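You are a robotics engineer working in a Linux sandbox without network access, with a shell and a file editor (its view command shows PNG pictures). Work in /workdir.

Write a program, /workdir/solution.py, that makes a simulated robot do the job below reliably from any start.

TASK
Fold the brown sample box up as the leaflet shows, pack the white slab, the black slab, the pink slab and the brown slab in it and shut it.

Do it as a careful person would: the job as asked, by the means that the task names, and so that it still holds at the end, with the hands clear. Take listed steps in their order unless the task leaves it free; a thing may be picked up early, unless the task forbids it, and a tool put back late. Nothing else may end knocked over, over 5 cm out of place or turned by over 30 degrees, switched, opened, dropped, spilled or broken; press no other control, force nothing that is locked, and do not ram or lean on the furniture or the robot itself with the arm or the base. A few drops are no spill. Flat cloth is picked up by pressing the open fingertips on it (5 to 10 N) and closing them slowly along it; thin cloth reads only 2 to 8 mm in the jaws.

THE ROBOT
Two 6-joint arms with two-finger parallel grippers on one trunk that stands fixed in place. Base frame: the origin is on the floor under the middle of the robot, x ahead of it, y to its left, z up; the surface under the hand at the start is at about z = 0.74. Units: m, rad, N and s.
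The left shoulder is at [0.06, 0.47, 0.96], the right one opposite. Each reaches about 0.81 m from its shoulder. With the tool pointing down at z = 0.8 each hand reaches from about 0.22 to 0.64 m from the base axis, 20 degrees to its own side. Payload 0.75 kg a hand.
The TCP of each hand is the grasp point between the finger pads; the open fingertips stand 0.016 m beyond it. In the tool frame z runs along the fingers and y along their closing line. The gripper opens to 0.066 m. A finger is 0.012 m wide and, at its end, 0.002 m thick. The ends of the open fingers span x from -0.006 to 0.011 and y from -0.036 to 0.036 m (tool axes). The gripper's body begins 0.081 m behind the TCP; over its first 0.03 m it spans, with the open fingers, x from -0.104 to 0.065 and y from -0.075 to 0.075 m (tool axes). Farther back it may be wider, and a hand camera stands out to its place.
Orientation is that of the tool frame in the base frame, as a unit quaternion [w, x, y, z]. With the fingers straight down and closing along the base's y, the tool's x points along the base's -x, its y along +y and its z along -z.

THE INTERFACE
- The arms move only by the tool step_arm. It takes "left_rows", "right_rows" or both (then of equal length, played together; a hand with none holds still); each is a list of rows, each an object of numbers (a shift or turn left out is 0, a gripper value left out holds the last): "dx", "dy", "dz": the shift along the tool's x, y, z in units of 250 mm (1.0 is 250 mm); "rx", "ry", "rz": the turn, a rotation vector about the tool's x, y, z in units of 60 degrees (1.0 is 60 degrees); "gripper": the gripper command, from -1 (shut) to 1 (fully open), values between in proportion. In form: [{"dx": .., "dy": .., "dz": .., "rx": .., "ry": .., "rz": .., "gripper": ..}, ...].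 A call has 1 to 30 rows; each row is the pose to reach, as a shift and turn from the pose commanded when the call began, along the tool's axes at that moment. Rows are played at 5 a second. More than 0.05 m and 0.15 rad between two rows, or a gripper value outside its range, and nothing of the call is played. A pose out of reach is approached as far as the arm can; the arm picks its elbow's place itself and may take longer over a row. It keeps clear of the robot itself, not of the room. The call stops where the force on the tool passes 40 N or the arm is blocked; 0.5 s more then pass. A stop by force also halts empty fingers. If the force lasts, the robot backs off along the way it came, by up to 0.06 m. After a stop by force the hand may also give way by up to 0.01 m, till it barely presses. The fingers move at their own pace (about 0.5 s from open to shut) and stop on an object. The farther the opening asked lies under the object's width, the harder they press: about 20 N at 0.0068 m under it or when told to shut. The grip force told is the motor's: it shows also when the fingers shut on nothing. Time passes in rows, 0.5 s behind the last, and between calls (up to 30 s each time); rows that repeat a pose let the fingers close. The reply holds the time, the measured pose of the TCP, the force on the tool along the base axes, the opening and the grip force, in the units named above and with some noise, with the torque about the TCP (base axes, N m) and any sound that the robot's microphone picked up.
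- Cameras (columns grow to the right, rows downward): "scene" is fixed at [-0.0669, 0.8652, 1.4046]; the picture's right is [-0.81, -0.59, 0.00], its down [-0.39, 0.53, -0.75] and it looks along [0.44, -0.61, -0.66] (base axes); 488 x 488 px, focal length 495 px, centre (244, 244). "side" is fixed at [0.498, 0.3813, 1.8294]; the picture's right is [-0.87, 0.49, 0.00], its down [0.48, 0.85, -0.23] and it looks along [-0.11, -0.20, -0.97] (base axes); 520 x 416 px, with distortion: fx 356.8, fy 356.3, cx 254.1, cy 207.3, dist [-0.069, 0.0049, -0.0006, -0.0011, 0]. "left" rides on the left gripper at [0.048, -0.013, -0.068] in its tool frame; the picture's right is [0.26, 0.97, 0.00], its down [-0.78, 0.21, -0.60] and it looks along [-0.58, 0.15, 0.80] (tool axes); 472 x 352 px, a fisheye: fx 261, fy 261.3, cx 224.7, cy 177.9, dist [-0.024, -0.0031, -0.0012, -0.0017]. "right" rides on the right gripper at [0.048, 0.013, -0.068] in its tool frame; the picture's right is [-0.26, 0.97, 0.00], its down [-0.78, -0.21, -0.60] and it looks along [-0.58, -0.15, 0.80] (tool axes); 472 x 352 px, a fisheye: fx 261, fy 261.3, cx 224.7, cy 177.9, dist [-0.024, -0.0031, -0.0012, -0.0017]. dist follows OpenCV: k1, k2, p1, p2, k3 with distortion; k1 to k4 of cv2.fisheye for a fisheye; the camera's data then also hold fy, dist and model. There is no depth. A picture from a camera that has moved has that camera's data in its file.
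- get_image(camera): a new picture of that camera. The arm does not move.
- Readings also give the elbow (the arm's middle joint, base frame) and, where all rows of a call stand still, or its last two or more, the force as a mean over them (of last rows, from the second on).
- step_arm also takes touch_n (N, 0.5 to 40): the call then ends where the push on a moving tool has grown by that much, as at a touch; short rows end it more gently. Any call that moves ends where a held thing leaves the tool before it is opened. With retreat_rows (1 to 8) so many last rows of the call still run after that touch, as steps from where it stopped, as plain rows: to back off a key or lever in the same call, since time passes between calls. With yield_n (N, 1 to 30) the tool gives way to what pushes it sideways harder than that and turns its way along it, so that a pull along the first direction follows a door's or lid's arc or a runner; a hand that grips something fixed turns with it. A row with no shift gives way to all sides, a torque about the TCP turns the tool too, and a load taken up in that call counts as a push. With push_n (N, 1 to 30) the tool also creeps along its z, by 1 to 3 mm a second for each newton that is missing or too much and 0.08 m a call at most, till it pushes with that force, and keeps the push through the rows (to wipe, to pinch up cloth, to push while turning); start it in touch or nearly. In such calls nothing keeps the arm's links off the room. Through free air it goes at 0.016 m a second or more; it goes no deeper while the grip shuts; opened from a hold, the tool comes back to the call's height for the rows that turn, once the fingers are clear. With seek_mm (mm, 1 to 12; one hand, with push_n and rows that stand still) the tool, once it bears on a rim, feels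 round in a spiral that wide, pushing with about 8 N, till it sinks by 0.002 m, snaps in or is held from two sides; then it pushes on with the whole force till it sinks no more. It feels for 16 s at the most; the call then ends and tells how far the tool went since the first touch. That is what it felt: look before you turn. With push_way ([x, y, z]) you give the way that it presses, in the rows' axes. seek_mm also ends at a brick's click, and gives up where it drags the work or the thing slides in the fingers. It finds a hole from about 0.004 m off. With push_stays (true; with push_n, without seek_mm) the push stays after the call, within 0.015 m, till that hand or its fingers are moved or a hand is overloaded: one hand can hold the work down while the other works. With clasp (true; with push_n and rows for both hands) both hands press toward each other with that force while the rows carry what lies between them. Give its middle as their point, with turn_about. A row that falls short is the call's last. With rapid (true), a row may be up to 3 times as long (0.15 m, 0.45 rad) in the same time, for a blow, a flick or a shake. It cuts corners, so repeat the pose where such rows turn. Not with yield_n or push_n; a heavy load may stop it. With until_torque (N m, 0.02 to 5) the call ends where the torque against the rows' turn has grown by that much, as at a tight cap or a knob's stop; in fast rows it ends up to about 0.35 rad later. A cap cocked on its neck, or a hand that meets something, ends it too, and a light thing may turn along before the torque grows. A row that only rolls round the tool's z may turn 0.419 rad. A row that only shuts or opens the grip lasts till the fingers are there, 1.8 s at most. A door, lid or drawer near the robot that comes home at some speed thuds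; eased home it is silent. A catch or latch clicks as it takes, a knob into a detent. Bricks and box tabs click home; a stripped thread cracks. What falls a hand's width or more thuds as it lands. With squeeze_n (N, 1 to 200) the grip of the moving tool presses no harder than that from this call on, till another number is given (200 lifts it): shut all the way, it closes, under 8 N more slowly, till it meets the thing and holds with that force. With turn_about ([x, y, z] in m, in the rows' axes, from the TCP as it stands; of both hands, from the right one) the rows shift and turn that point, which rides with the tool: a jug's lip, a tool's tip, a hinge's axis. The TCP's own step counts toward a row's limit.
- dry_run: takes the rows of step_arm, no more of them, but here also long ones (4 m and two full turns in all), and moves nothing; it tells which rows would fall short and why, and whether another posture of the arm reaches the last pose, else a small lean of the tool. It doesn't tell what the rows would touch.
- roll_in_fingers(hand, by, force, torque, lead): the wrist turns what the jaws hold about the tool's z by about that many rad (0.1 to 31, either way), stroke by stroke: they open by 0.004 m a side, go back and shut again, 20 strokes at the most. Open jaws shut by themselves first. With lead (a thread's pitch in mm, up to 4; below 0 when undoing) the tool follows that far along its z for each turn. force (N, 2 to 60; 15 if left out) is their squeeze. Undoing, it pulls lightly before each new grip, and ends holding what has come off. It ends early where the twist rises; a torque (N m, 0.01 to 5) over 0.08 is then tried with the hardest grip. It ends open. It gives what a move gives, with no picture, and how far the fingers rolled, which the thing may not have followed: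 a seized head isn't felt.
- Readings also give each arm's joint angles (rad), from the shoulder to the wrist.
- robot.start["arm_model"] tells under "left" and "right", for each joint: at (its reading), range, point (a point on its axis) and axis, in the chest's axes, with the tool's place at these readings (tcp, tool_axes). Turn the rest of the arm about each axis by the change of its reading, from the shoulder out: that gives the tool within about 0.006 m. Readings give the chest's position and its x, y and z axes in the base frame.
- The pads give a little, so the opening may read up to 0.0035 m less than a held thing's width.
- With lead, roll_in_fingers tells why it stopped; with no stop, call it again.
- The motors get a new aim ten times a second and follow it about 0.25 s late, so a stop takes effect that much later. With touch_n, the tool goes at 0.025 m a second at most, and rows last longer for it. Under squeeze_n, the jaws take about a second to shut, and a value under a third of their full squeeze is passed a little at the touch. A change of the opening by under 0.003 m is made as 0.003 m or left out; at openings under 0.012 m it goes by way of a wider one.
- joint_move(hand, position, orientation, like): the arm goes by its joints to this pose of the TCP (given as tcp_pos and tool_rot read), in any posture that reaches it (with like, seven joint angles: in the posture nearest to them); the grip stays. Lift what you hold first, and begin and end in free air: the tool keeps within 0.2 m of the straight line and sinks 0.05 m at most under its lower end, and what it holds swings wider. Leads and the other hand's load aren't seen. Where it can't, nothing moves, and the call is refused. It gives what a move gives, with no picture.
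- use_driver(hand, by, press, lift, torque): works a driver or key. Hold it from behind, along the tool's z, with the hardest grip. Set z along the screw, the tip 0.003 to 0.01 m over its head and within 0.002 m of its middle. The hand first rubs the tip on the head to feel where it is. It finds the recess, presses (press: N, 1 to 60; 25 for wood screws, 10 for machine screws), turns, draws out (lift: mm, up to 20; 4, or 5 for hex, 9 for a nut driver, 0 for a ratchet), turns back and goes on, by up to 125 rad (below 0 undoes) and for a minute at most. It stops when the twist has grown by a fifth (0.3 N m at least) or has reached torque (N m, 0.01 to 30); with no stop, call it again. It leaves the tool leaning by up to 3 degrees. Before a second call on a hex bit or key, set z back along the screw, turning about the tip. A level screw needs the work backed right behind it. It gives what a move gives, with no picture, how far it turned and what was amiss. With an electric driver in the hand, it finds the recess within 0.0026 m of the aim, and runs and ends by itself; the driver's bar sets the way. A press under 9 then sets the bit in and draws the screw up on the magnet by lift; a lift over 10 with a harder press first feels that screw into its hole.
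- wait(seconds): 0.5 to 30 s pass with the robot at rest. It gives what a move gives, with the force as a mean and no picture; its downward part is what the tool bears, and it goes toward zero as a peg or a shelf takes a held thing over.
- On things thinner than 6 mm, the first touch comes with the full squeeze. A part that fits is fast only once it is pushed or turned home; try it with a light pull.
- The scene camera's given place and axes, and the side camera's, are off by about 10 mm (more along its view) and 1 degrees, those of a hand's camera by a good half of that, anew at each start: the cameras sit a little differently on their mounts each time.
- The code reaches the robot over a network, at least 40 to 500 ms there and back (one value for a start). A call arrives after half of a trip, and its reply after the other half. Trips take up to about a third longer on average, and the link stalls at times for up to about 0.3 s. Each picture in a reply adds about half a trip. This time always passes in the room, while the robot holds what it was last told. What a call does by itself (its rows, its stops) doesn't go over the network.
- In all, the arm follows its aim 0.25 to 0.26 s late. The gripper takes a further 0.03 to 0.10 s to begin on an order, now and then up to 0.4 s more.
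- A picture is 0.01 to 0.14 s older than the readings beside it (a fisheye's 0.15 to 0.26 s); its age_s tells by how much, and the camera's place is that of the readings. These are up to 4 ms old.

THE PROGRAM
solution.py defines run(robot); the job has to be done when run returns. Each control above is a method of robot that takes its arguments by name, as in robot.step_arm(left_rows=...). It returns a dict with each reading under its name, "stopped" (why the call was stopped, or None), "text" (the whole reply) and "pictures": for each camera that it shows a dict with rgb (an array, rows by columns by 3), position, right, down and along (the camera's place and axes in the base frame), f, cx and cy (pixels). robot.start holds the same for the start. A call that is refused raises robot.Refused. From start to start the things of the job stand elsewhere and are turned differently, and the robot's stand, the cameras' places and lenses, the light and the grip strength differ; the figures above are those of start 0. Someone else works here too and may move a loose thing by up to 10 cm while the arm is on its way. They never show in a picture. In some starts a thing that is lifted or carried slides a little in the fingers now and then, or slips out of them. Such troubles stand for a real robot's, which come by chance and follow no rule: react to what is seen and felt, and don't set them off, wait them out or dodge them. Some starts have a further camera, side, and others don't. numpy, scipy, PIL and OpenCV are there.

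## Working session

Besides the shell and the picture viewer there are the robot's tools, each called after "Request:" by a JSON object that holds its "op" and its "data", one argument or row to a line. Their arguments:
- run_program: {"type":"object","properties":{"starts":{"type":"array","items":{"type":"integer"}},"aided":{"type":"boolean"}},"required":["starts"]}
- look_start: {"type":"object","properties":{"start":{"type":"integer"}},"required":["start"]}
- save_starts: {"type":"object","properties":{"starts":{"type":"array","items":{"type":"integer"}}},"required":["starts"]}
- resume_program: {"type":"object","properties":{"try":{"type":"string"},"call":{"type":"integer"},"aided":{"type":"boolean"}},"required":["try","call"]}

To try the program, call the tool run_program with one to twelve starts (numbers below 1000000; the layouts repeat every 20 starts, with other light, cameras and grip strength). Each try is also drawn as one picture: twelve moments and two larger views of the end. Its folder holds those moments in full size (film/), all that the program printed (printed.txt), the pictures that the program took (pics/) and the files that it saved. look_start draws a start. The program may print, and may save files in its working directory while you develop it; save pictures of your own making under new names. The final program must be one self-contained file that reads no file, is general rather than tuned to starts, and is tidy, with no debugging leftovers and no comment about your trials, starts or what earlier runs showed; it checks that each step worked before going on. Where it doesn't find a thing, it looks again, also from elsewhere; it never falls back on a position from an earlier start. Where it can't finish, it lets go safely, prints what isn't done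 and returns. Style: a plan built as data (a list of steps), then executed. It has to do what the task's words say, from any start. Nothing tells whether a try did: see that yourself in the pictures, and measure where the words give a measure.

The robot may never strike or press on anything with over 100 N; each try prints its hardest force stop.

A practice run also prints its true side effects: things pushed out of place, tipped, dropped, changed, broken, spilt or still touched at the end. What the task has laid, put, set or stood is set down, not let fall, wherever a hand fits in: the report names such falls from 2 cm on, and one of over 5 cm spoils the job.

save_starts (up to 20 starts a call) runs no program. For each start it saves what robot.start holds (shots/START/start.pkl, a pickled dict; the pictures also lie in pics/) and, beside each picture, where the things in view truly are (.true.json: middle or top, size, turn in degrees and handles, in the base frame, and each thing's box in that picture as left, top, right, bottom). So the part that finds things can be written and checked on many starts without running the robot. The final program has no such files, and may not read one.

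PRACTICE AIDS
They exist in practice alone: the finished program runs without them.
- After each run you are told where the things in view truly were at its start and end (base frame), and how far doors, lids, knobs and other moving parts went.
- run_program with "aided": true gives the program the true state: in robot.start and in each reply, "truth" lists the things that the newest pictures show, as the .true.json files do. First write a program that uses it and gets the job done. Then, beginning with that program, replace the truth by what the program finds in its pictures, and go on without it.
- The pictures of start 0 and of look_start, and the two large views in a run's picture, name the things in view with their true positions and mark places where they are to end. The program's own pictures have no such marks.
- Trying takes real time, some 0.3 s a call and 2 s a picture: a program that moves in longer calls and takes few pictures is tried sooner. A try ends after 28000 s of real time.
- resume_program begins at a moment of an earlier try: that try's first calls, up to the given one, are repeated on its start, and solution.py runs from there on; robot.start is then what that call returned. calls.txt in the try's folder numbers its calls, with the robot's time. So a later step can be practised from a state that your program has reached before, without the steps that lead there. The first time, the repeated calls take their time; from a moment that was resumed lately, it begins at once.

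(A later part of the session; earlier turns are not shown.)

```bash
cd /workdir/src; cat c_box.py f_scripts.py
```

```text
# ---------------------------------------------------------------- the blank

CARD = 0.003


def both(half):
    return half + [(-x, y) for x, y in half[::-1]]


def build_panels():
    """name: (parent, a point of its crease, the way out from the crease, outline), all in the flat blank."""
    panels = {
        "base": (None, (0, 0), (0, 1), both([(.0915, -.0965), (.0915, .0965)])),
        "front": ("base", (0, -.0965), (0, -1), both([(.0915, -.1476), (.0915, -.0965)])),
        "rim": ("front", (0, -.1476), (0, -1), both([(.088, -.1544), (.088, -.1476)])),
        "inner": ("rim", (0, -.1544), (0, -1), both([(.085, -.2035), (.0865, -.1544)])),
        "back": ("base", (0, .0965), (0, 1), both([(.088, .0965), (.088, .147)])),
        "lid": ("back", (0, .147), (0, 1), both([(.0868, .147), (.0868, .3295)])),
        "flap": ("lid", (0, .3295), (0, 1), both([(.082, .3295), (.070, .373)])),
    }
    for mark, s in (("+", 1), ("-", -1)):
        def mine(outline, t=1):
            return [(s * x, t * y) for x, y in outline][::s * t]
        panels["side" + mark] = ("base", (s * .0915, 0), (s, 0),
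                                 mine([(.0915, -.0933), (.1418, -.0933), (.1418, .0933), (.0915, .0933)]))
        for name, t in (("front ear", -1), ("back ear", 1)):
            panels[name + mark] = ("side" + mark, (s * .117, t * .0933), (0, t),
                                   mine([(.095, .0933), (.140, .0933), (.140, .135), (.130, .152), (.095, .152)], t))
        panels["wing" + mark] = ("lid", (s * .0868, .24), (s, 0),
                                 mine([(.0868, .153), (.106, .162), (.120, .178), (.130, .200), (.130, .3075),
                                       (.0868, .3245)]))
    return panels


PANELS = build_panels()
NAMES = list(PANELS)
CREASES = NAMES[1:]
# The creases that the tabs of the inner wall lock.
LOCKED = {"front": 90, "rim": 76, "inner": 103, "side+": 89, "side-": 89, "front ear+": 90, "front ear-": 90}


def fold(place, angles):
    """For each panel (R, t) that takes a point of the flat blank's middle plane to where it is now."""
    frames = {"base": (Rz(place[2]), np.array([place[0], place[1], TABLE + CARD / 2]))}
    for name in CREASES:
        parent, point, out, _ = PANELS[name]
        turn = Rx(angles[name] * out[1]) if out[1] else Ry(-angles[name] * out[0])
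        R, t = frames[parent]
        frames[name] = (R @ turn, t + R @ (flat(point) - turn @ flat(point)))
    return frames


class Shape:
    """The box at a place (x, y, turn) with its creases at given angles. Its own Y points to the lid."""

    def __init__(self, place, angles):
        self.place, self.angles = np.array(place, float), dict(angles)
        self.frames = fold(place, {name: math.radians(angle) for name, angle in angles.items()})

    def changed(self, angles=(), place=None):
        return Shape(self.place if place is None else place, {**self.angles, **dict(angles)})

    def may_give(self, name):
        """Whether a crease can shift by itself: it is not locked, and its panel does not lie flat on the table."""
        if name in LOCKED and self.angles["front"] > 80 or name == "base":
            return False
        return self.angles[name] > 5 or self.may_give(PANELS[name][0])

    def way(self, X, Y, Z=0.0):
        return Rz(self.place[2]) @ np.array([X, Y, Z], float)

    def point(self, X, Y, Z=0.0):
        return flat(self.place, TABLE) + self.way(X, Y, Z)

    def own(self, point):
        """A point's X and Y."""
        return (flat(point) - flat(self.place)) @ Rz(self.place[2])[:, :2]

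    def on(self, name, spot):
        R, t = self.frames[name]
        return R @ flat(spot) + t

    def crease(self, name):
        """A point of the crease, and the axis that folds it further."""
        parent, point, out, _ = PANELS[name]
        return self.on(parent, point), self.frames[parent][0] @ np.cross(flat(out), EZ)


def edge_marks(spacing=0.007):
    """Points along all cuts and creases: place, direction, panel, and whether it is on a crease."""
    def on_crease(name, a, b):
        _, point, out, _ = PANELS[name]
        return all(abs(np.dot(np.subtract(c, point), out)) < 1e-4 for c in (a, b))

    marks = []
    for index, (name, (parent, _, _, outline)) in enumerate(PANELS.items()):
        for a, b in zip(outline, outline[1:] + outline[:1]):
            if any(PANELS[child][0] == name and on_crease(child, a, b) for child in CREASES):
                continue
            count = int(math.dist(a, b) / spacing)
            for i in range(count):
                marks.append((flat(a) + (flat(b) - flat(a)) * (i + 0.5) / count, unit(flat(b) - flat(a)), index,
                              parent is not None and on_crease(name, a, b)))
    return [np.array(column) for column in zip(*marks)]


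MARK, MARK_ALONG, MARK_PANEL, MARK_CREASE = edge_marks()


def carry(frames, points, directions=False):
    R, t = (np.array(part)[MARK_PANEL] for part in zip(*(frames[name] for name in NAMES)))
    return np.einsum("nij,nj->ni", R, points) + (0 if directions else t)


def first_hit(frames, eye, points):
    """How far along the way from the eye to each point (1 at the point) a panel comes first."""
    nearest = np.full(len(points), np.inf)
    for name, (R, t) in frames.items():
        start, way = (eye - t) @ R, (points - eye) @ R
        share = -start[2] / np.where(np.abs(way[:, 2]) < 1e-9, 1e-9, way[:, 2])
        spot = start[:2] + way[:, :2] * share[:, None]
        corners = np.array(PANELS[name][3])
        side, off = np.roll(corners, -1, 0) - corners, spot[:, None] - corners
        inside = np.all(side[:, 0] * off[..., 1] - side[:, 1] * off[..., 0] >= 0, axis=1) & (share > 0)
        nearest = np.where(inside, np.minimum(nearest, share), nearest)
    return nearest


# ---------------------------------------------------------------- the slabs
# A slab's place is (x, y, turn of its short side, height of its foot).

SLAB_SIZE, BOARD = np.array([0.050, 0.070, 0.020]), 0.749
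# A slab's tints against the table's; the weights of the first two that set it apart from what it lies on;
# and its bed in the box.
Slab = namedtuple("Slab", "look apart bed")
SLABS = {"white": Slab((-0.11, -0.22, 0.25, 0.03), (4.8, -7.2), (0.036, 0.043)),
         "black": Slab((-0.125, -0.26, -1.0, 0.012), (4.0, -6.0), (-0.036, 0.043)),
         "pink": Slab((0.07, -0.18, -0.04, 0.03), (3.2, -4.4), (0.036, -0.037)),
         "brown": Slab((0.21, 0.04, -0.52, 0.007), (5.0, -3.0), (-0.036, -0.037))}
LOOK_SPREAD = (0.07, 0.11, 0.35, 0.015)


def slab_marks():
    """Points along the twelve edges, and the normals of the two faces that meet at each."""
    marks = []
    for axis, s, t in product(range(3), (-1, 1), (-1, 1)):
        along, a, b = np.roll(np.eye(3), -axis, 0)
        count = round(SLAB_SIZE[axis] / 0.006)
        for share in (np.arange(count) + 1) / (count + 1) - 0.5:
            marks.append(((along * share + (s * a + t * b + EZ) / 2) * SLAB_SIZE, (s * a, t * b)))
    return [np.array(column) for column in zip(*marks)]


SLAB_MARK, SLAB_FACES = slab_marks()


def on_slab(place, points):
    return points @ Rz(place[2]).T + flat(place, place[3])


# ---------------------------------------------------------------- scripts: the moves of each step
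# A script takes the box as it stands, s (1 or -1: which way round the tool is), and the place to leave the box at.
# It returns its moves and the box as it should be afterwards.

CARD_HELD, EAR_HELD, WALL_HELD, SLAB_HELD = (0.0008, 0.006), (0.035, 0.05), (0.005, 0.016), (0.044, 0.054)
SIDE_PLACE = {-1: (0.422, 0.33, 0.0), 1: (0.37, 0.33, 0.0)}
EAR_PLACE = {-1: (0.43, 0.34, 0.0), 1: (0.37, 0.33, 0.0)}
FRONT_PLACE = (0.36, 0.35, -0.05)
LID_PLACE = {-1: (0.425, 0.23, -0.02), 1: (0.385, 0.23, 0.0)}
PACK_PLACE = (0.375, 0.25, 0.0)
RELAY = (0.287, 0.075)


def named(panel, sx):
    return panel + ("+" if sx > 0 else "-")


def sprung(angle):
    """What is left of a fold when the card has sprung back."""
    return 0.55 * (angle - 11)


def tool(z, y):
    return np.array([np.cross(y, z), y, z]).T


def at(tip, R, gap, finger=0, press=0.0):
    """The pose that puts the tip of a finger (1 or -1), or the middle between the tips (0), at a point."""
    return Pose(tip - R @ np.array([TIP_X, finger * gap / 2, TIP]), R, gap, press)


def before(pose, distance):
    return pose._replace(p=pose.p - pose.R[:, 2] * distance, press=0.0)


def raised(pose, height):
    return pose._replace(p=pose.p + EZ * height)


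def arc(pose, crease, start, end, press=0.0):
    point, axis = crease
    turns = [turn(axis, a) for a in np.linspace(start, end, math.ceil(abs(end - start) / 5 + 1e-6) + 1)[1:]]
    return [Pose(point + M @ (pose.p - point), M @ pose.R, pose.gap, press) for M in turns]


def on_panel(box, s, name, spot, way):
    """The shut jaws on a panel's faces; the tips' spot and the fingers' way are given in the flat blank."""
    R = box.frames[name][0]
    return at(box.on(name, spot), tool(R @ unit(flat(way)), s * R[:, 2]), 0.0)


def pinch(pose, gap, distance, holds=CARD_HELD):
    opened = pose._replace(gap=gap)
    return [Move([before(opened, distance), opened], step=0.01, exact=True), Move([pose] * 3, holds=holds)]


def held(path, holds=CARD_HELD):
    return Move(path, holds=holds)


def carried(pose, box, place):
    M = Rz(place[2] - box.place[2])
    return pose._replace(p=flat(place) + M @ (pose.p - flat(box.place)), R=M @ pose.R, press=0.0)


def release(pose, gap, distance):
    opened = pose._replace(gap=gap, press=0.0)
    return Move([opened, opened, before(opened, distance)])


def leave_at(place, box, moves, gap, distance=0.04):
    """The moves, then the box slid to its place and let go."""
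    there = carried(moves[-1].path[-1], box, place)
    return moves + [Move([there], step=0.012, turn=0.05, holds=moves[-1].holds), release(there, gap, distance)]


def drag_blank(box, s, place):
    """Slides the box along under the open fingertips."""
    pose = at(box.point(0, 0.03, CARD), tool(-EZ, s * box.way(0, 1)), OPEN)
    there = carried(pose, box, place)
    return [Move([before(pose, 0.03), pose, pose._replace(press=5)], step=0.006),
            Move([there._replace(press=5)], step=0.012, turn=0.05),
            Move([there, before(there, 0.03)])], box.changed(place=place)


def drag_by_side(box, s, place, sx):
    grip = on_panel(box, s, named("side", sx), (sx * 0.122, 0), (-sx, 0))
    return leave_at(place, box, pinch(grip, 0.025, 0.04), 0.02), box.changed(place=place)


def lift_side(box, s, place, sx):
    """The jaws come down astride a back ear, the outer fingertip a little lower. As they close, it meets the ear's
    edge, and the inner one slides into the slit beside the ear. They hold the ear by its edges and roll the side up.
    The card is only ever slid toward the robot: the other way the fingertips would dig in."""
    side, start, end = named("side", sx), 0.113, 0.113 if sx > 0 else 0.127
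    slid = box.changed(place=[*box.point(sx * (end - 0.1175), 0)[:2], box.place[2]])

    def astride(X, gap, lean, height, press):
        R = turn(box.way(0, sx), lean) @ tool(-EZ, s * box.way(sx, 0))
        return at(box.point(sx * X, 0.122, height), R, gap, 0, press)

    above, seat = astride(start, OPEN, 1.6, 0.002, 0), astride(end, 0.046, 0.3, 0.0005, 5 + sx)
    closing = [astride(X, gap, 1.6, 0.002, 3 - sx / 2) for X, gap in np.linspace((start, OPEN), (end, seat.gap), 7)]
    roll = arc(seat._replace(gap=0.0), slid.crease(side), 0, 52)
    roll = [raised(pose, 0.006 * (i + 1) / len(roll)) for i, pose in enumerate(roll)]
    loose = roll[-1]._replace(p=roll[-1].p + roll[-1].R[:, 1] * s * 0.003)
    return [Move([raised(above, 0.02), above, closing[0]], step=0.004), Move(closing[1:]), Move([seat], turn=0.012),
            Move([seat._replace(gap=0.0)] * 2, holds=EAR_HELD), Move(roll, holds=EAR_HELD),
            release(loose, 0.05, 0.04)], slid.changed({side: sprung(50)})


def scoop(box, s, name, width, slope, depth, lean=0, slack=0.006, holds=CARD_HELD):
    """The moves that close the jaws round a slanting panel's edge, so that it rises to the slope of the fingers."""
    hinge, axis = box.crease(name)
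    out = box.frames[PANELS[name][0]][0] @ flat(PANELS[name][2])
    up = turn(axis, slope) @ out
    under = np.cross(up, axis)
    R, now = turn(under, lean) @ tool(-up, s * under), min(box.angles[name], slope)
    deep = min(depth, ((hinge + turn(axis, now) @ out * width)[2] - TABLE - 0.004) / up[2])

    def closing(angle, slack=0.0):
        edge, slant = hinge + turn(axis, angle) @ out * width, math.radians(slope - angle)
        gap = min(OPEN, deep * abs(math.tan(slant)) + CARD / math.cos(slant) + 2 * slack)
        return at(edge - up * deep + under * (slack + CARD / 2 * math.cos(slant)), R, gap, s)

    start, path = closing(now, slack), [closing(angle) for angle in np.linspace(now, slope, 7)]
    return [Move([before(start, deep + 0.015), start], step=0.01, exact=True),
            Move(path + [path[-1]._replace(gap=0.0)] * 2, step=0.008, holds=holds)]


def raise_side(box, s, place, sx, lean):
    """Takes the lifted side by its very edge, and folds it so far that the jaws can get a deeper hold."""
    side, upright, edge_held = named("side", sx), 85, (CARD_HELD[0], 0.016)
    moves = scoop(box, s, side, 0.0503, upright, 0.016, lean, holds=edge_held)
    grip, crease = moves[-1].path[-1], box.crease(side)
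    moves += [held(arc(grip, crease, 0, 115 - upright) + arc(grip, crease, 115 - upright, 68 - upright), edge_held)]
    return moves + [release(moves[-1].path[-1], 0.036, 0.03)], box.changed({side: 45})


def fold_side(box, s, place, sx, lean):
    """Brings the box to its place and overfolds the side; it springs back a little less each time."""
    side, upright, moved = named("side", sx), 85, box.changed(place=SIDE_PLACE[sx])
    moves = scoop(box, s, side, 0.0503, upright, 0.023, lean)
    grip, crease = carried(moves[-1].path[-1], box, moved.place), moved.crease(side)
    cycle = arc(grip, crease, 78 - upright, 143 - upright, 3) + arc(grip, crease, 143 - upright, 78 - upright)
    moves += [Move([grip], step=0.012, turn=0.05, holds=CARD_HELD)] + [held(cycle)] * 4
    return leave_at(place, moved, moves, 0.03), box.changed({side: 78}, place)


def fold_ear(box, s, place, sx, sy):
    ear, most = named("back ear" if sy > 0 else "front ear", sx), 163
    grip, crease, now = on_panel(box, s, ear, (sx * 0.125, sy * 0.138), (-sx, 0)), box.crease(ear), box.angles[ear]
    moves = pinch(grip, 0.025, 0.03) + [held(arc(grip, crease, 0, most - now)),
                                        held(arc(grip, crease, most - now, sprung(most) + 6 - now))]
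    return leave_at(place, box, moves, 0.02), box.changed({ear: sprung(most)}, place)


def lift_front(box, s, place, sx):
    """Tips the box forward over the front crease by a front ear, so that the table lifts the front wall. Once the
    wall's spring holds the box against turning, the side and the ear are squared to make room for the wall."""
    side, ear, crease = named("side", sx), named("front ear", sx), box.crease("front")
    way = box.frames[ear][0].T @ -EZ

    def tipped(angle, press):
        square = np.interp(angle, (0, 14, 28, 42), (0, 0.12, 0.65, 1))
        shape = box.changed({name: box.angles[name] + square * (most - box.angles[name])
                             for name, most in ((side, 90), (ear, 92))})
        return arc(on_panel(shape, s, ear, (sx * 0.112, -0.116), way), crease, 0, -angle, press)[-1]

    moves = pinch(tipped(0, 0), 0.025, 0.04) + [held([tipped(angle, 5) for angle in range(0, 57, 4)]),
                                                held([tipped(angle, 4) for angle in range(52, -1, -4)])]
    return leave_at(place, box, moves, 0.02), box.changed({"front": sprung(53)}, place)


def raise_front(box, s, place):
    """Takes the lifted front wall from its free end and folds it up against the ears; not so far if the jaws cannot
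    yet get well past the wall top's crease."""
    slope, crease, most = 42, box.crease("front"), 104 if box.angles["front"] > 27 else 90
    moves = scoop(box, s, "front", 0.107, slope, 0.074)
    grip = moves[-1].path[-1]
    moves += [held(arc(grip, crease, 0, most - slope, 2)), held(arc(grip, crease, most - slope, 50 - slope))]
    return leave_at(place, box, moves, 0.02, 0.08), box.changed({"front": sprung(most - 10)}, place)


def on_inner_wall(box, s, angles, along, lean, gap, finger=0, press=0.0):
    """The tips, or one tip, `along` the inner wall with front wall, wall top and inner wall at these angles."""
    shape = box.changed(zip(("front", "rim", "inner"), angles))
    R = shape.frames["inner"][0]
    tip = shape.on("inner", (0, PANELS["inner"][1][1] - along)) - R[:, 2] * abs(finger) * CARD / 2
    return at(tip, turn(box.way(-1, 0), lean) @ tool(-EZ, s * box.way(0, -1)), gap, s * finger, press)


def curled(box, s, start, end, along):
    """The box all but hangs from the jaws: any weight on it would keep the front wall from rising."""
    return [raised(on_inner_wall(box, s, angles, along, sum(angles) - 90, 0.0), 0.003 * (angles[0] > 62))
            for angles in np.linspace(start, end, 9)[1:]]


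def front_angles(box):
    return [box.angles[name] for name in ("front", "rim", "inner")]


def fold_rim(box, s, place):
    """Grips across the inner wall's crease, so that only the wall top's crease can bend, and curls it over."""
    along, now = -0.0045, front_angles(box)
    grip = on_inner_wall(box, s, now, along, sum(now) - 90, 0.0)
    keys = [now, (88, 12, 0), (90, 71, 0), (50, 33, 2)]
    moves = pinch(grip, 0.02, 0.065) + [held(curled(box, s, a, b, along)) for a, b in zip(keys, keys[1:])]
    return moves + [release(moves[-1].path[-1], 0.02, 0.065)], box.changed({"front": 46, "rim": 31, "inner": 0})


def fold_inner_wall(box, s, place):
    """Curls the wall over the ears and changes from the outer finger to the inner one while holding it down. That
    one swings the inner wall down, and the jaws squeeze it against the front wall. Leaning one way lifts its tabs
    over the floor; leaning the other way pushes them into their slots."""
    now, near, far = front_angles(box), 0.025, 0.038
    on_wall = partial(on_inner_wall, box, s)

    def swung(angle, clear, press):
        gap = 0.0083 + far * math.cos(math.radians(angle)) + CARD / 2 * math.sin(math.radians(angle)) + clear
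        return on_wall((90, 88, angle + 2), far, 0, gap, -1, press)

    def astride(height, lean, gap, press=0.0):
        R = turn(box.way(-1, 0), lean) @ tool(-EZ, s * box.way(0, -1))
        return at(box.point(0, -0.098, height), R, gap, s, press)

    def squeezing(*poses):
        return Move([pose._replace(gap=0.0) for pose in poses], step=0.003, turn=0.04)

    return pinch(on_wall(now, near, sum(now) - 90, 0.0), 0.024, 0.045) + [
        held(curled(box, s, now, (87, 65, 11), near)),
        Move([on_wall((87, 70, 10), near, 70, 0.014, 1, 4)] * 2),
        Move([on_wall((89, 79, 10), near, 35, 0.030, 1, 6), on_wall((90, 86, 11), near, -15, 0.036, 1, 8)],
             in_step=True),
        Move([on_wall((90, 86, 11), near, -15, 0.013, 1, 8)], step=0.0018, in_step=True),
        Move([on_wall((90, 86, 11), near, 7, 0.013, 1, 8), on_wall((90, 87, 13), far, 20, 0.013, -1, 7)]),
        Move([on_wall((90, 87, 13), far, 20, 0.060, -1, 7)], step=0.0018, in_step=True),
        *[Move([on_wall((90, rim, inner), far, 20, 0.060, -1, press)] * 2, step=0.002)
          for rim, inner, press in ((74, 9, 4), (87, 13, 6), (76, 9, 4))],
        Move([swung(26, 0.011, 6), swung(38, 0.006, 6), swung(50, 0.003, 6), swung(60, 0.002, 5)], step=0.003,
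             in_step=True),
        squeezing(*[astride(0.0205, 2, gap, 2) for gap in (0.026, 0.022, 0.020, 0.020)]),
        squeezing(astride(0.0205, -4, 0.018, 2)),
        squeezing(astride(0.0205, -9, 0.014, 2)),
        squeezing(astride(0.020, 0, 0.010, 5), astride(0.019, 10, 0.010, 10)),
        Move([astride(0.015, 10, 0.021, 6)] * 2, step=0.001),
        release(raised(astride(0.016, 10, 0.021), 0.003), OPEN, 0.05),
    ], box.changed(LOCKED)


def press_rim(box, s, place):
    """Presses the wall top with both fingertips till the tabs click into their slots."""
    pose = at(box.point(0, -0.0925, 0.055), tool(-EZ, s * box.way(1, 0)), OPEN)
    return [Move([before(pose, 0.02), pose], step=0.01),
            Move([pose._replace(press=10)] * 2), Move([pose._replace(press=21)] * 2),
            Move([pose, before(pose, 0.03)])], box.changed({"rim": 90, "inner": 90})


def raise_back(box, s, place):
    """Tips the box backward over the back crease by its front wall, with the crease just off the table."""
    grip, crease = at(box.point(0, -0.093, 0.018), tool(-EZ, s * box.way(0, -1)), 0.0), box.crease("back")
    tipping = [raised(pose, 0.004) for pose in arc(grip, crease, 0, -90)]
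    stages = [tipping[:9], tipping[8:11], tipping[10:13], tipping[12:], tipping[::-1] + [grip]]
    moves = pinch(grip, 0.035, 0.05, WALL_HELD) + [held(stage + stage[-1:], WALL_HELD) for stage in stages]
    return leave_at(place, box, moves, 0.04, 0.05), box.changed({**LOCKED, "back": 23}, place)


def raise_wing(box, s, place, sx):
    wing = named("wing", sx)
    grip = on_panel(box, s, wing, (sx * 0.110, 0.290), (-sx * 0.05, -1))
    crease, now = box.crease(wing), box.angles[wing]
    moves = pinch(grip, 0.035, 0.04) + [held(arc(grip, crease, 0, 95 - now)),
                                        held(arc(grip, crease, 95 - now, 46 - now))]
    return moves + [release(moves[-1].path[-1], 0.025, 0.04)], box.changed({wing: 44})


def overfold(box, s, place, sx):
    """Lays the lid on the table and folds a wing as far as the jaws can. Then the jaws open and the hand rises
    upright, while the outer fingertip presses the wing flat."""
    wing, depth = named("wing", sx), 0.014
    slope = max(78, box.angles[wing])

    def pose(lift, angle, hand, gap=0.0, press=0.0):
        shape = box.changed({"back": box.angles["back"] * lift, "lid": box.angles["lid"] * lift, wing: angle})
        R = shape.frames[wing][0]
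        tip = shape.on(wing, (sx * (0.130 - depth), 0.24)) - R[:, 2] * bool(gap) * CARD / 2
        R = turn(shape.crease(wing)[1], hand - angle) @ tool(-sx * R[:, 0], -s * R[:, 2])
        return at(tip, R, gap, s * bool(gap), press)

    moves = scoop(box, s, wing, 0.0432, slope, depth, slack=0.011) + [
        held([pose(1 - k, angle, angle) for k, angle in np.linspace((0, slope), (1, 90), 7)[1:]]),
        held([pose(0, angle, angle, 0.0, 3) for angle in np.linspace(90, 145, 12)[1:]]),
        Move([pose(0, 158, 141, 0.012, 9)], step=0.004, in_step=True),
        Move([pose(0, 163, 115, 0.018, 9)], step=0.004, in_step=True),
        Move([pose(0, 170, 92, 0.028, 9)], step=0.004, in_step=True),
        Move([pose(0, 180, 92, 0.028, 10)] * 2, step=0.004),
        Move([pose(0, angle, 92, 0.028, press) for angle, press in ((165, 6), (145, 4), (125, 2), (105, 1))], step=0.006),
        held([pose(0, 92, 92)] * 3),
        held([pose(k, 92, 92) for k in np.linspace(0, 1, 6)[1:]])]
    return leave_at(place, box, moves, 0.03), box.changed({wing: 91}, place)


def raise_flap(box, s, place):
    """Folds the flap only so far that it can be tucked in: its spring is what will keep the lid shut."""
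    slope, most, crease = max(30, box.angles["flap"]), 120, box.crease("flap")
    moves = scoop(box, s, "flap", 0.0432, slope, 0.02, slack=0.012)
    grip = moves[-1].path[-1]
    moves += [held(arc(grip, crease, 0, most - slope)), held(arc(grip, crease, most - slope, sprung(most) + 6 - slope))]
    return leave_at(place, box, moves, 0.03), box.changed({"flap": sprung(most)}, place)


def shut_lid(box, s, place):
    """The rear finger pushes the lid over. Then the fingertips pinch the flap's crease, so that the flap is tucked
    under without the box being shoved, and lead it in. The lid is pressed home."""
    side, (back, lid, flap) = box.way(1, 0), (box.angles[name] for name in ("back", "lid", "flap"))

    def pushing(back, lid, lean=0, gap=OPEN, press=0.0, behind=0.0, up=0.020):
        corner = box.changed({"back": back, "lid": lid}).crease("flap")[0]
        slope = np.clip(90, back + lid, back + lid + flap)
        tip = corner + turn(side, slope) @ box.way(0, -up, -CARD / 2 - behind)
        return at(tip, turn(side, lean + min(0, slope - 90)) @ tool(-EZ, s * box.way(0, 1)), gap, s, press)

    def tucking(back, lid, flap, down, up=0.024):
        span = turn(side, back + lid) @ (box.way(0, up, CARD / 2) + turn(side, flap) @ box.way(0, down, -CARD / 2))
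        lean = math.degrees(math.atan2(-span[2], span @ box.way(0, -1)))
        return pushing(back, lid, lean, np.linalg.norm(span), up=up)

    def gently(*poses):
        return Move(list(poses), step=0.003, turn=0.04, in_step=True)

    start, home = pushing(back, lid, behind=0.014), pushing(88, 92, 0, 0.05)
    return [Move([before(start, 0.07), start], step=0.015),
            Move([pushing(angle, lid) for angle in np.linspace(back, 88, 10)], step=0.015),
            Move([pushing(88, angle) for angle in np.linspace(lid, 72, 12)], step=0.015),
            Move([tucking(88, 72, flap - 15, 0.034, 0.020), tucking(86, 74, flap - 10, 0.036)], step=0.005),
            gently(tucking(86, 74, flap, 0.036), tucking(84, 76, 82, 0.034)),
            gently(tucking(83, 78, 108, 0.029, 0.022)),
            gently(tucking(83, 83, 108, 0.029, 0.022)),
            gently(tucking(84, 86, 102, 0.022, 0.022)),
            Move([pushing(88, 84, 20, 0.042), pushing(88, 86, 0, 0.05)], step=0.004, in_step=True),
            Move([home._replace(press=6), home._replace(press=10), home._replace(press=10)], step=0.004),
            Move([home, raised(home, 0.02)], step=0.005),
            Move([raised(home, 0.21)._replace(gap=OPEN)])], box.changed({"back": 86, "lid": 94, "flap": 86})


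def across_slab(place, s, lean, roll):
    """The shut jaws across a slab's short side, leaning about its short and its long axis."""
    short, long, _ = Rz(place[2]).T
    R = turn(short, lean) @ turn(long, roll) @ tool(-EZ, s * short)
    return at(flat(place, place[3] + 0.0105 + abs(roll) / 3000) + R[:, 2] * 0.005, R, 0.0)


def take_slab(place, clear, s, lean, roll):
    """Grips a slab and lifts its foot to the height `clear`."""
    grip = across_slab(place, s, lean, roll)
    return pinch(grip, OPEN, 0.065, SLAB_HELD) + [Move([raised(grip, clear - place[3])], step=0.012, holds=SLAB_HELD)]


def set_slab(goal, clear, s, lean, roll):
    """Carries the slab over to the goal and sets it down there."""
    down = across_slab(goal, s, lean, roll)
    return [Move([raised(down, clear - goal[3])], step=0.02, holds=SLAB_HELD),
            Move([raised(down, 0.008), down._replace(press=2), down._replace(press=2)], step=0.008, holds=SLAB_HELD),
            release(down, 0.06, 0.065)]
```

```bash
cd /workdir/src; cat g_work.py h_job.py i_plan.py
```

```text
# ---------------------------------------------------------------- carrying scripts out

DOWN = np.diag([-1.0, 1.0, -1.0])
LOW_THINGS = 0.775
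HIGH = {"left": Pose(np.array([0.33, 0.28, 1.06]), Ry(0.25) @ DOWN, OPEN),
        "right": Pose(np.array([0.33, -0.30, 1.0]), DOWN, OPEN)}


class Worker:
    """Takes the hands to where scripts begin, and plays the scripts."""

    def __init__(self, robot):
        self.world = World()
        self.body = Body(robot, self.world)
        self.arms = self.body.arms
        self.doubts = []

    def picture(self, camera):
        picture = self.body.robot.get_image(camera=camera)["pictures"][camera]
        return View(camera, picture, *((self.arms[camera].q, self.arms[camera].gap) if camera in HANDS else ()))

    def box_points(self):
        """Points of the box, and of the other shapes that it may have till it has been seen again."""
        return np.vstack([carry(shape.frames, MARK)[::3] for shape in [self.world.box] + self.doubts])

    def clearance(self, pose, box_points):
        """How far the gripper is above everything that stands on the table."""
        points = hull(pose)
        near = np.linalg.norm(points[:, None, :2] - box_points[:, :2], axis=2) < 0.07
        return min(np.min(points[:, 2] - np.where(near, box_points[:, 2], LOW_THINGS).max(1).clip(LOW_THINGS)),
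                   0.1 - 50 * max(cramped(pose), on_platform(pose)))

    def route(self, hand, q):
        """The lowest poses over the hand and over the posture q that a straight way in the joints joins freely."""
        arm, box_points = self.arms[hand], self.box_points()
        ends = []
        for start in (arm.last.q, q):
            poses, qs = [arm.pose_at(start, arm.last.gap)], [start]
            for _ in range(14):
                pose = raised(poses[-1], 0.02)
                while not arm.postures(pose):
                    pose = pose._replace(p=pose.p + 0.005 * unit(SHOULDER[hand] - pose.p + HAND * pose.R[:, 2]))
                poses.append(pose)
            lowest = next((i for i, pose in enumerate(poses) if self.clearance(pose, box_points) > 0.02), 14)
            ends.append([(pose, arm.follow(poses[:i + 1], start)[-1]) for i, pose in enumerate(poses) if i >= lowest])
        ways = []
        for (i, (up, qa)), (j, (over, qb)) in product(*(list(enumerate(end))[::2] for end in ends)):
            if leeway(np.array([qa, qb])) > 0.02:
                free = min(self.clearance(arm.pose_at(between_q, OPEN), box_points)
                           for between_q in np.linspace(qa, qb, 13))
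                ways.append((max(0, 0.02 - free) * 1000 + i + j, up, qb))
                if ways[-1][0] == 0:
                    break
        if not ways:
            raise Failed("the %s hand has no way there" % hand)
        return min(ways, key=lambda way: way[0])[1:]

    def reach(self, hand, pose, q):
        """Up, across and down to the pose, in the posture q."""
        arm = self.arms[hand]
        up, across = self.route(hand, q)
        if np.linalg.norm(up.p - arm.aim.p) > 0.005:
            self.body.play(hand, Move([up]))
        self.body.travel(hand, across)
        self.body.play(hand, Move([arm.aim._replace(gap=pose.gap), pose, pose]))
        arm.trim()

    def choose(self, hand, scripts, easy=0.0):
        """Of several ways to do a thing (each a list of moves), the one that suits the arm, and its first posture."""
        cost, index, q = self.arms[hand].easiest(scripts, easy)
        if cost > 8:
            raise NoRoom("the %s hand has no room to work there" % hand)
        return index, q

    def go(self, hand, poses):
        """Goes to the first of the poses that suits the arm."""
        for pose in poses:
            cost, _, q = self.arms[hand].easiest([[Move([pose])]])
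            if cost < 2:
                return self.reach(hand, pose, q)
        raise Failed("the %s hand has no room to look from there" % hand)

    def let_go(self, hand):
        """Stops pressing, opens the jaws and draws them back; where they are caught, opens them wider and rises."""
        arm = self.arms[hand]
        try:
            self.body.play(hand, Move([raised(arm.pose_at(arm.q, arm.last.gap), 0.003)]))
            self.body.play(hand, release(arm.aim, min(OPEN, max(arm.gap + 0.01, 0.02)), 0.04))
        except Failed:
            pose = arm.aim._replace(gap=min(OPEN, arm.gap + 0.015))
            self.body.play(hand, Move([pose, pose, raised(pose, 0.05)], step=0.01))

    def play(self, hand, moves):
        try:
            for move in moves:
                self.body.play(hand, move)
        except Failed:
            self.let_go(hand)
            raise

    def view_of(self, hand, target, heading, height=0.15):
        """A picture of a point, with the fingers straight down and the camera looking along the heading."""
        box_points = self.box_points()

        def pose_for(heading):
            for rise in np.arange(0, 0.2, 0.02):
                p = target + Rz(heading) @ np.array([-0.68, 0, 1]) * (height + rise)
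                pose = Pose(np.r_[np.clip(p[0], 0.27, 0.52), p[1:]], Rz(heading) @ DOWN, OPEN)
                if self.clearance(pose, box_points) > 0.025:
                    break
            return pose

        poses = [pose_for(heading + change) for change in (0, 0.3, -0.3, 0.6, -0.6)]
        self.go(hand, [pose._replace(p=pose.p + k * (HIGH[hand].p - pose.p)) for k in (0, 0.3, 0.6) for pose in poses])
        return self.picture(hand)


# ---------------------------------------------------------------- the job

HEADINGS = np.radians([-45, 45, 135])
LEANS = {"left": [(0, 0), (8, 0), (-8, 0), (20, 0), (-20, 0)],
         "right": [(lean * a, roll * b) for roll in (0, 7, 12) for lean in (10, 20, 31)
                   for a in (1, -1) for b in (1, -1)[:1 + roll]]}


class Job(Worker):
    """Finds the things, does the steps, and sees how they came out."""

    def __init__(self, robot):
        super().__init__(robot)
        self.moved, self.packed, self.tries = False, set(), Counter()

    # ------------------------------------------------------------ finding the box

    def find_blank(self):
        """Finds the flat blank, and on it the errors of the left arm and of the cameras."""
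        world = self.world
        self.go("right", [HIGH["right"]])
        for _ in range(3):
            scene = self.picture("scene")
            world.search([scene], np.array([0.39, 0.24, 0.1]), 0.2, 0.8, 0.01, 0.06)
            world.fit([scene], {"box": (world.x["box"], (0.05, 0.05, 0.1)), "scene": (0, LENS_SPREAD)}, (6, 4, 3, 2))
            views = []
            for X, Y, Z, heading, lean in ((0, 0, .16, 0, (0, 0)), (0, -.08, .10, -1.2, (.35, 0)),
                                           (-.04, .08, .10, -1.9, (-.3, .2)), (0, .2, .10, -.6, (-.3, -.3)),
                                           (.02, 0, .09, .6, (0, -.4)), (-.06, -.03, .09, -.3, (.2, .3))):
                p, R = world.box.point(X, Y, Z), rot(flat(lean)) @ Rz(heading) @ DOWN
                p[0] = np.clip(p[0], 0.29, 0.46)
                self.go("left", [Pose(p + k * (HIGH["left"].p - p), R, OPEN) for k in (0, 0.2, 0.4, 0.7)])
                views.append(self.picture("left"))
            world.learn_mount(views)
            world.search(views[:3], world.x["box"], 0.05, 0.15, 0.005, 0.03)
            fit = world.fit(views, {"box": (world.x["box"].copy(), (0.05, 0.05, 0.1)), "left": (0, ARM_SPREAD)},
                            (24, 16, 12, 8, 5, 3, 2))
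            if fit.share > 0.8:
                world.fit([scene], {"box": (world.x["box"].copy(), 1e-5), "scene": (0, LENS_SPREAD)}, (10, 6, 4, 3, 2))
                return fit
            world.x.update(left=np.zeros(11), scene=np.zeros(6))
            self.go("left", [HIGH["left"]])
        raise Lost("the flat box is not to be seen")

    def find_box(self, guesses):
        """From high up, finds roughly where the box stands; returns the guesses of its shape, moved there."""
        world = self.world
        self.doubts = [guess.changed(place=guess.place + (x, y, 0))
                       for guess in guesses[:2] for x, y in product((-0.05, 0.05), repeat=2)] + guesses
        self.go("left", [HIGH["left"]])
        views, middle, found = [self.picture("scene"), self.picture("left")], np.mean([g.place for g in guesses], 0), []
        for guess in guesses[:2]:
            world.box = guess
            found.append((world.search(views, middle, 0.18, 0.8, 0.01, 0.06), world.x["box"]))
        return [guess.changed(place=max(found, key=lambda f: f[0])[1]) for guess in guesses]

    def survey(self, guesses, loose=(), sure=True):
        """Looks at the box from all round and fits its place and shape."""
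        middle = np.mean([np.mean(PANELS[name][3], 0)[1] for name in loose or ["base"]])
        for least in (0.82, 0.75, 0.6):
            self.doubts = guesses = guesses if sure else self.find_box(guesses)
            self.world.box = guesses[0]
            target = guesses[0].point(0, np.clip(0.8 * middle, -0.04, 0.2), 0.02 + 0.05 * (middle > 0.15))
            views = [self.view_of("left", target, heading) for heading in HEADINGS]
            if self.world.settle(views, guesses, loose).share > least:
                self.doubts = []
                return views
            sure = False
        raise Lost("the box is not to be seen")

    def look_closely(self):
        """From just before a script begins: whether the box is still there."""
        world, box = self.world, self.world.box
        fit = world.fit([self.picture("left")], {"box": (box.place, (0.002, 0.002, 0.01))}, (8, 5, 3, 2))
        there = fit.share > 0.55 and math.dist(box.place[:2], world.x["box"][:2]) < 0.008
        if not there:
            world.box = box
        return there

    # ------------------------------------------------------------ folding

    def fold(self, scripts, loose, leave, sprung_back=()):
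        """Carries out, with the left hand, the one of the scripts that suits it, and looks at the outcome.
        `sprung_back` holds the angles that the creases go to where the fold does not hold."""
        scripts = [partial(script, s=s, place=leave) for script in scripts for s in (1, -1)]
        was = self.world.box
        index, q = self.choose("left", [script(was)[0] for script in scripts])
        first = scripts[index](was)[0][0].path[0]
        try:
            self.reach("left", first, q)
            if not self.look_closely() and not self.moved:
                raise Failed("the box is not where it was")
        except Failed:
            self.survey([was], sure=False)
            self.moved = math.dist(was.place[:2], self.world.x["box"][:2]) < 0.005
            raise
        self.moved, was = False, self.world.box
        moves, after = scripts[index](was)
        undone = [was.changed(sprung_back)] * bool(sprung_back) + [was]
        try:
            self.play("left", moves)
        except Failed:
            self.survey([undone[0], after] + undone[1:], loose, sure=False)
            raise
        self.survey([after] + [shape.changed(place=after.place) for shape in undone], loose)

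    def slide(self, place):
        sides = [partial(drag_by_side, sx=sx) for sx in (1, -1) if self.world.box.angles[named("side", sx)] > 60]
        self.fold(sides or [drag_blank], (), place)

    def put_in_place(self, place):
        """Slides the box to where a step needs it, if it stands far from there."""
        off = self.world.x["box"] - place
        if math.hypot(*off[:2]) > 0.022 or abs(off[2]) > 0.12:
            self.slide(place)

    def effort(self, sx):
        """How awkward it is to lift and bend this side where the box stands."""
        lifted = self.world.box.changed({named("side", sx): 22})
        lifts = [lift_side(lifted, s, None, sx)[0] for s in (1, -1)]
        folds = [raise_side(lifted, s, None, sx, lean)[0] for s in (1, -1) for lean in (0, 15, -15)]
        return max(self.arms["left"].easiest(lifts)[0], self.arms["left"].easiest(folds)[0])

    def lift(self, step, leave, sx):
        if self.effort(sx) > 3:
            self.put_in_place(step.place)
        self.fold([partial(lift_side, sx=sx)], [named("side", sx)], leave)

    def stand_up(self, step, leave, sx, script):
        try:
            self.fold([partial(script, sx=sx, lean=lean) for lean in (0, 15, -15)], [named("side", sx)], leave)
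        except NoRoom:
            self.slide(step.place)
            raise

    def bend(self, step, leave, scripts, loose, sprung_back=()):
        self.put_in_place(step.place)
        try:
            self.fold(scripts, loose, leave, sprung_back=sprung_back)
        except NoRoom:
            self.slide(step.place)
            raise

    def lock(self, step, leave):
        self.body.clicks = 0
        self.bend(step, leave, [fold_inner_wall], ["front", "rim", "inner"], {"front": 48, "rim": 43, "inner": 20})
        if self.world.box.angles["front"] > 80:
            self.world.box = self.world.box.changed(LOCKED)

    def is_curled(self):
        return sum(front_angles(self.world.box)[1:]) > 20

    def has_clicked(self):
        return self.body.clicks > 0 or self.tries["click the tabs in"] > 1

    def is_bent(self, **least):
        return all(self.world.box.angles[name] > angle for name, angle in least.items())

    # ------------------------------------------------------------ packing

    def find_slabs(self, step, leave):
        """Finds the slabs on their board, and on them the errors of the right arm and its camera."""
        world, views = self.world, []
        self.go("left", [HIGH["left"]])
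        world.x["right"] = np.zeros(11)
        for x, y, heading in ((0.31, -0.10, 0.9), (0.33, -0.10, 0.0), (0.36, -0.23, -0.2)):
            self.go("right", [Pose(np.array([x, y, 1.0]), Rz(heading) @ DOWN, OPEN)])
            views.append(self.picture("right"))
        world.learn_mount(views)
        found = {name: max((world.spot_slab(view, name, (0.47, -0.15), 0.25) for view in views), key=lambda f: f[0])[1]
                 for name in SLABS}
        middle = np.median(list(found.values()), 0)
        for heading, lean in ((0.9, -0.25), (-0.6, -0.1), (0.2, -0.45)):
            R = Rz(heading) @ Ry(lean) @ DOWN
            p = flat(middle, BOARD) - 0.17 * R @ unit([-0.25, 0, 1])
            self.go("right", [Pose(p + k * (HIGH["right"].p - p), R, OPEN) for k in (0, 0.2, 0.4, 0.6)])
            views.append(self.picture("right"))
        world.learn_mount(views)
        world.x.update(found)
        priors = {name: (place.copy(), (0.05, 0.05, 0.3, 0.0005)) for name, place in found.items()}
        fit = world.fit(views[1:], dict(priors, right=(0, ARM_SPREAD)), (24, 16, 12, 8, 5, 3, 2))
        if fit.share < 0.6:
            for name in SLABS:
                del world.x[name]
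            raise Failed("the slabs are not clearly seen")
        return fit

    def knows_slabs(self):
        return all(name in self.world.x for name in SLABS)

    def see_slab(self, hand, name):
        """Looks for the slab round the place where it should be; returns how far it lies from there."""
        world, view, old = self.world, self.picture(hand), self.world.x[name]
        score, place = world.spot_slab(view, name, old, 0.12, old[3])
        if score < 0.2:
            raise Failed("the %s slab is not where it should be" % name)
        world.x[name] = np.r_[place[:2], old[2] + wrapped(place[2] - old[2], math.pi), old[3]]
        world.fit([view], {name: (world.x[name].copy(), (0.02, 0.02, 0.2, 0.005))})
        return math.dist(old[:2], world.x[name][:2])

    def seek_slab(self, name, places):
        """Looks for a slab round each of the places in turn, from higher up and from two sides."""
        world = self.world
        for place in places:
            hand, other = HANDS if place[1] > 0.03 else HANDS[::-1]
            self.go(other, [HIGH[other]])
            views = [self.view_of(hand, flat(place, TABLE), heading + 0.7 * SIGNS[hand][0], 0.17)
                     for heading in (-0.6, 0.6)]
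            score, found = max((world.spot_slab(view, name, place, 0.16, TABLE + CARD) for view in views),
                               key=lambda f: f[0])
            if score > 0.25:
                world.x[name] = found
                if world.fit(views, {name: (found.copy(), (0.02, 0.02, 0.2, 0.01))}).share > 0.4:
                    return
        raise Lost("the %s slab is not to be seen" % name)

    def carry_slab(self, hand, name, goal, clear):
        """Takes a slab to the goal, and sees that it lies there."""
        world, arm, origin = self.world, self.arms[hand], self.world.x[name]
        grips = [(goal + (0, 0, half, 0), dict(clear=clear, s=s, lean=lean, roll=roll))
                 for lean, roll in LEANS[hand] for s in (1, -1) for half in (0, math.pi)]
        index, q = self.choose(hand, (take_slab(origin, **way) + set_slab(end, **way) for end, way in grips), 1.2)
        goal, way = grips[index]
        try:
            self.reach(hand, take_slab(origin, **way)[0].path[0], q)
            if self.see_slab(hand, name) > 0.015:
                return self.carry_slab(hand, name, goal, clear)
            origin = world.x[name]
            try:
                for move in take_slab(origin, **way) + set_slab(goal, **way):
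                    self.body.play(hand, move)
            except Failed:
                if SLAB_HELD[0] < arm.gap < SLAB_HELD[1]:
                    self.play(hand, [Move([raised(arm.aim, 0.02)])] + set_slab(origin, **way))
                else:
                    self.let_go(hand)
                raise
            world.x[name] = goal
            self.see_slab(hand, name)
        except Failed:
            self.seek_slab(name, [arm.aim.p, origin, goal])
            raise

    def fetch(self, step, leave, name):
        """The right hand sets the slab down within the left hand's reach."""
        self.go("right", [HIGH["right"]])
        self.survey([self.world.box])
        self.put_in_place(step.place)
        self.go("left", [HIGH["left"]])
        self.carry_slab("right", name, np.array([*RELAY, 0, TABLE]), 0.783)

    def is_fetched(self, name):
        return self.world.x[name][1] > RELAY[1] - 0.04

    def pack(self, step, leave, name):
        self.go("right", [HIGH["right"]])
        self.survey([self.world.box])
        box = self.world.box
        self.carry_slab("left", name, np.r_[box.point(*SLABS[name].bed)[:2], box.place[2], TABLE + CARD], 0.812)
        if math.dist(self.world.box.own(self.world.x[name]), SLABS[name].bed) < 0.015:
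            self.packed.add(name)

    def is_packed(self, name):
        return name in self.packed

    def shut(self, step, leave):
        self.survey([self.world.box], ["back", "lid", "flap"])
        self.bend(step, leave, [shut_lid], ["back", "lid", "flap"], {"back": 48, "lid": 52, "flap": 22})

    def is_shut(self):
        back, lid = (self.world.box.angles[name] for name in ("back", "lid"))
        return back > 75 and 177 < back + lid < 190


# ---------------------------------------------------------------- the plan

# A step: its stage, its title, where the box is to stand for it, how it is done, and how it is told that it is done.
Step = namedtuple("Step", "stage title place do done")
TRIES = 6


def bent(crease, least):
    return partial(Job.is_bent, **{crease: least})


def bending(stage, title, place, scripts, creases, least):
    """A step that is done when the first of its creases stands at more than the least angle."""
    return Step(stage, title, place, partial(Job.bend, scripts=scripts, loose=creases), bent(creases[0], least))


def plan():
    """The job in the leaflet's order."""
    steps, where = [], {-1: "near", 1: "far"}
    for sx in (1, -1):
        side = named("side", sx)
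        steps += [Step("sides", "lift the %s side" % where[sx], SIDE_PLACE[sx], partial(Job.lift, sx=sx),
                       bent(side, 14))]
        steps += [Step("sides", "%s the %s side up" % (verb, where[sx]), SIDE_PLACE[sx],
                       partial(Job.stand_up, sx=sx, script=script), bent(side, least))
                  for verb, script, least in (("bend", raise_side, 31), ("fold", fold_side, 68))]
    for sx, (sy, ear) in product((-1, 1), ((-1, "front ear"), (1, "back ear"))):
        steps += [bending("ears", "fold the %s %s in" % (where[sx], ear), EAR_PLACE[sx],
                          [partial(fold_ear, sx=sx, sy=sy)], [named(ear, sx)], 74)]
    steps += [
        bending("front", "lift the front wall", FRONT_PLACE, [partial(lift_front, sx=sx) for sx in (-1, 1)], ["front"], 17),
        bending("front", "raise the front wall", FRONT_PLACE, [raise_front], ["front"], 41),
        Step("rim", "fold the wall top over", FRONT_PLACE, partial(Job.bend, scripts=[fold_rim], loose=["rim", "front"]),
             Job.is_curled),
        Step("lock", "fold the inner wall down", FRONT_PLACE, Job.lock, bent("front", 80)),
        Step("lock", "click the tabs in", FRONT_PLACE, partial(Job.bend, scripts=[press_rim], loose=["front"]),
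             Job.has_clicked),
        bending("back", "raise the back wall", FRONT_PLACE, [raise_back], ["back", "lid"], 13),
        Step("back", "press the tabs home", LID_PLACE[1], partial(Job.bend, scripts=[press_rim], loose=["back", "lid"]),
             bent("rim", 84))]
    steps += [bending("lid", "raise the %s wing" % where[sx], LID_PLACE[sx], [partial(raise_wing, sx=sx)],
                      [named("wing", sx)], 33) for sx in (1, -1)]
    steps += [bending("lid", "fold the flap in", LID_PLACE[-1], [raise_flap], ["flap"], 50)]
    steps += [bending("lid", "fold the %s wing in" % where[sx], LID_PLACE[sx], [partial(overfold, sx=sx)],
                      [named("wing", sx)], 83) for sx in (-1, 1)]
    steps += [Step("slabs", "find the slabs", PACK_PLACE, Job.find_slabs, Job.knows_slabs)]
    for name in SLABS:
        steps += [Step(name, "fetch the %s slab" % name, PACK_PLACE, partial(Job.fetch, name=name),
                       partial(Job.is_fetched, name=name)),
                  Step(name, "pack the %s slab" % name, PACK_PLACE, partial(Job.pack, name=name),
                       partial(Job.is_packed, name=name))]
    return steps + [bending("shut", "fold the flap in again", PACK_PLACE, [raise_flap], ["flap"], 50),
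                    Step("shut", "shut the lid", PACK_PLACE, Job.shut, Job.is_shut)]


def execute(job, steps):
    """Stage by stage, takes up the first step that is not done; `steps` keeps what remains."""
    while steps:
        stage = [step for step in steps if step.stage == steps[0].stage]
        step = next((step for step in stage if not step.done(job)), None)
        if step is None:
            del steps[:len(stage)]
            continue
        job.tries[step.title] += 1
        if job.tries[step.title] > TRIES:
            raise Failed("could not %s" % step.title)
        try:
            step.do(job, step, (steps[steps.index(step) + 1:] or [step])[0].place)
        except Failed as trouble:
            print("Trouble at '%s': %s" % (step.title, trouble))


def run(robot):
    job, steps = Job(robot), plan()
    try:
        job.find_blank()
        execute(job, steps)
        print("The box is folded, packed and shut.")
    except (Failed, Lost) as trouble:
        print("Stopped: %s. Not done: %s." % (trouble, "; ".join(step.title for step in steps)))
```

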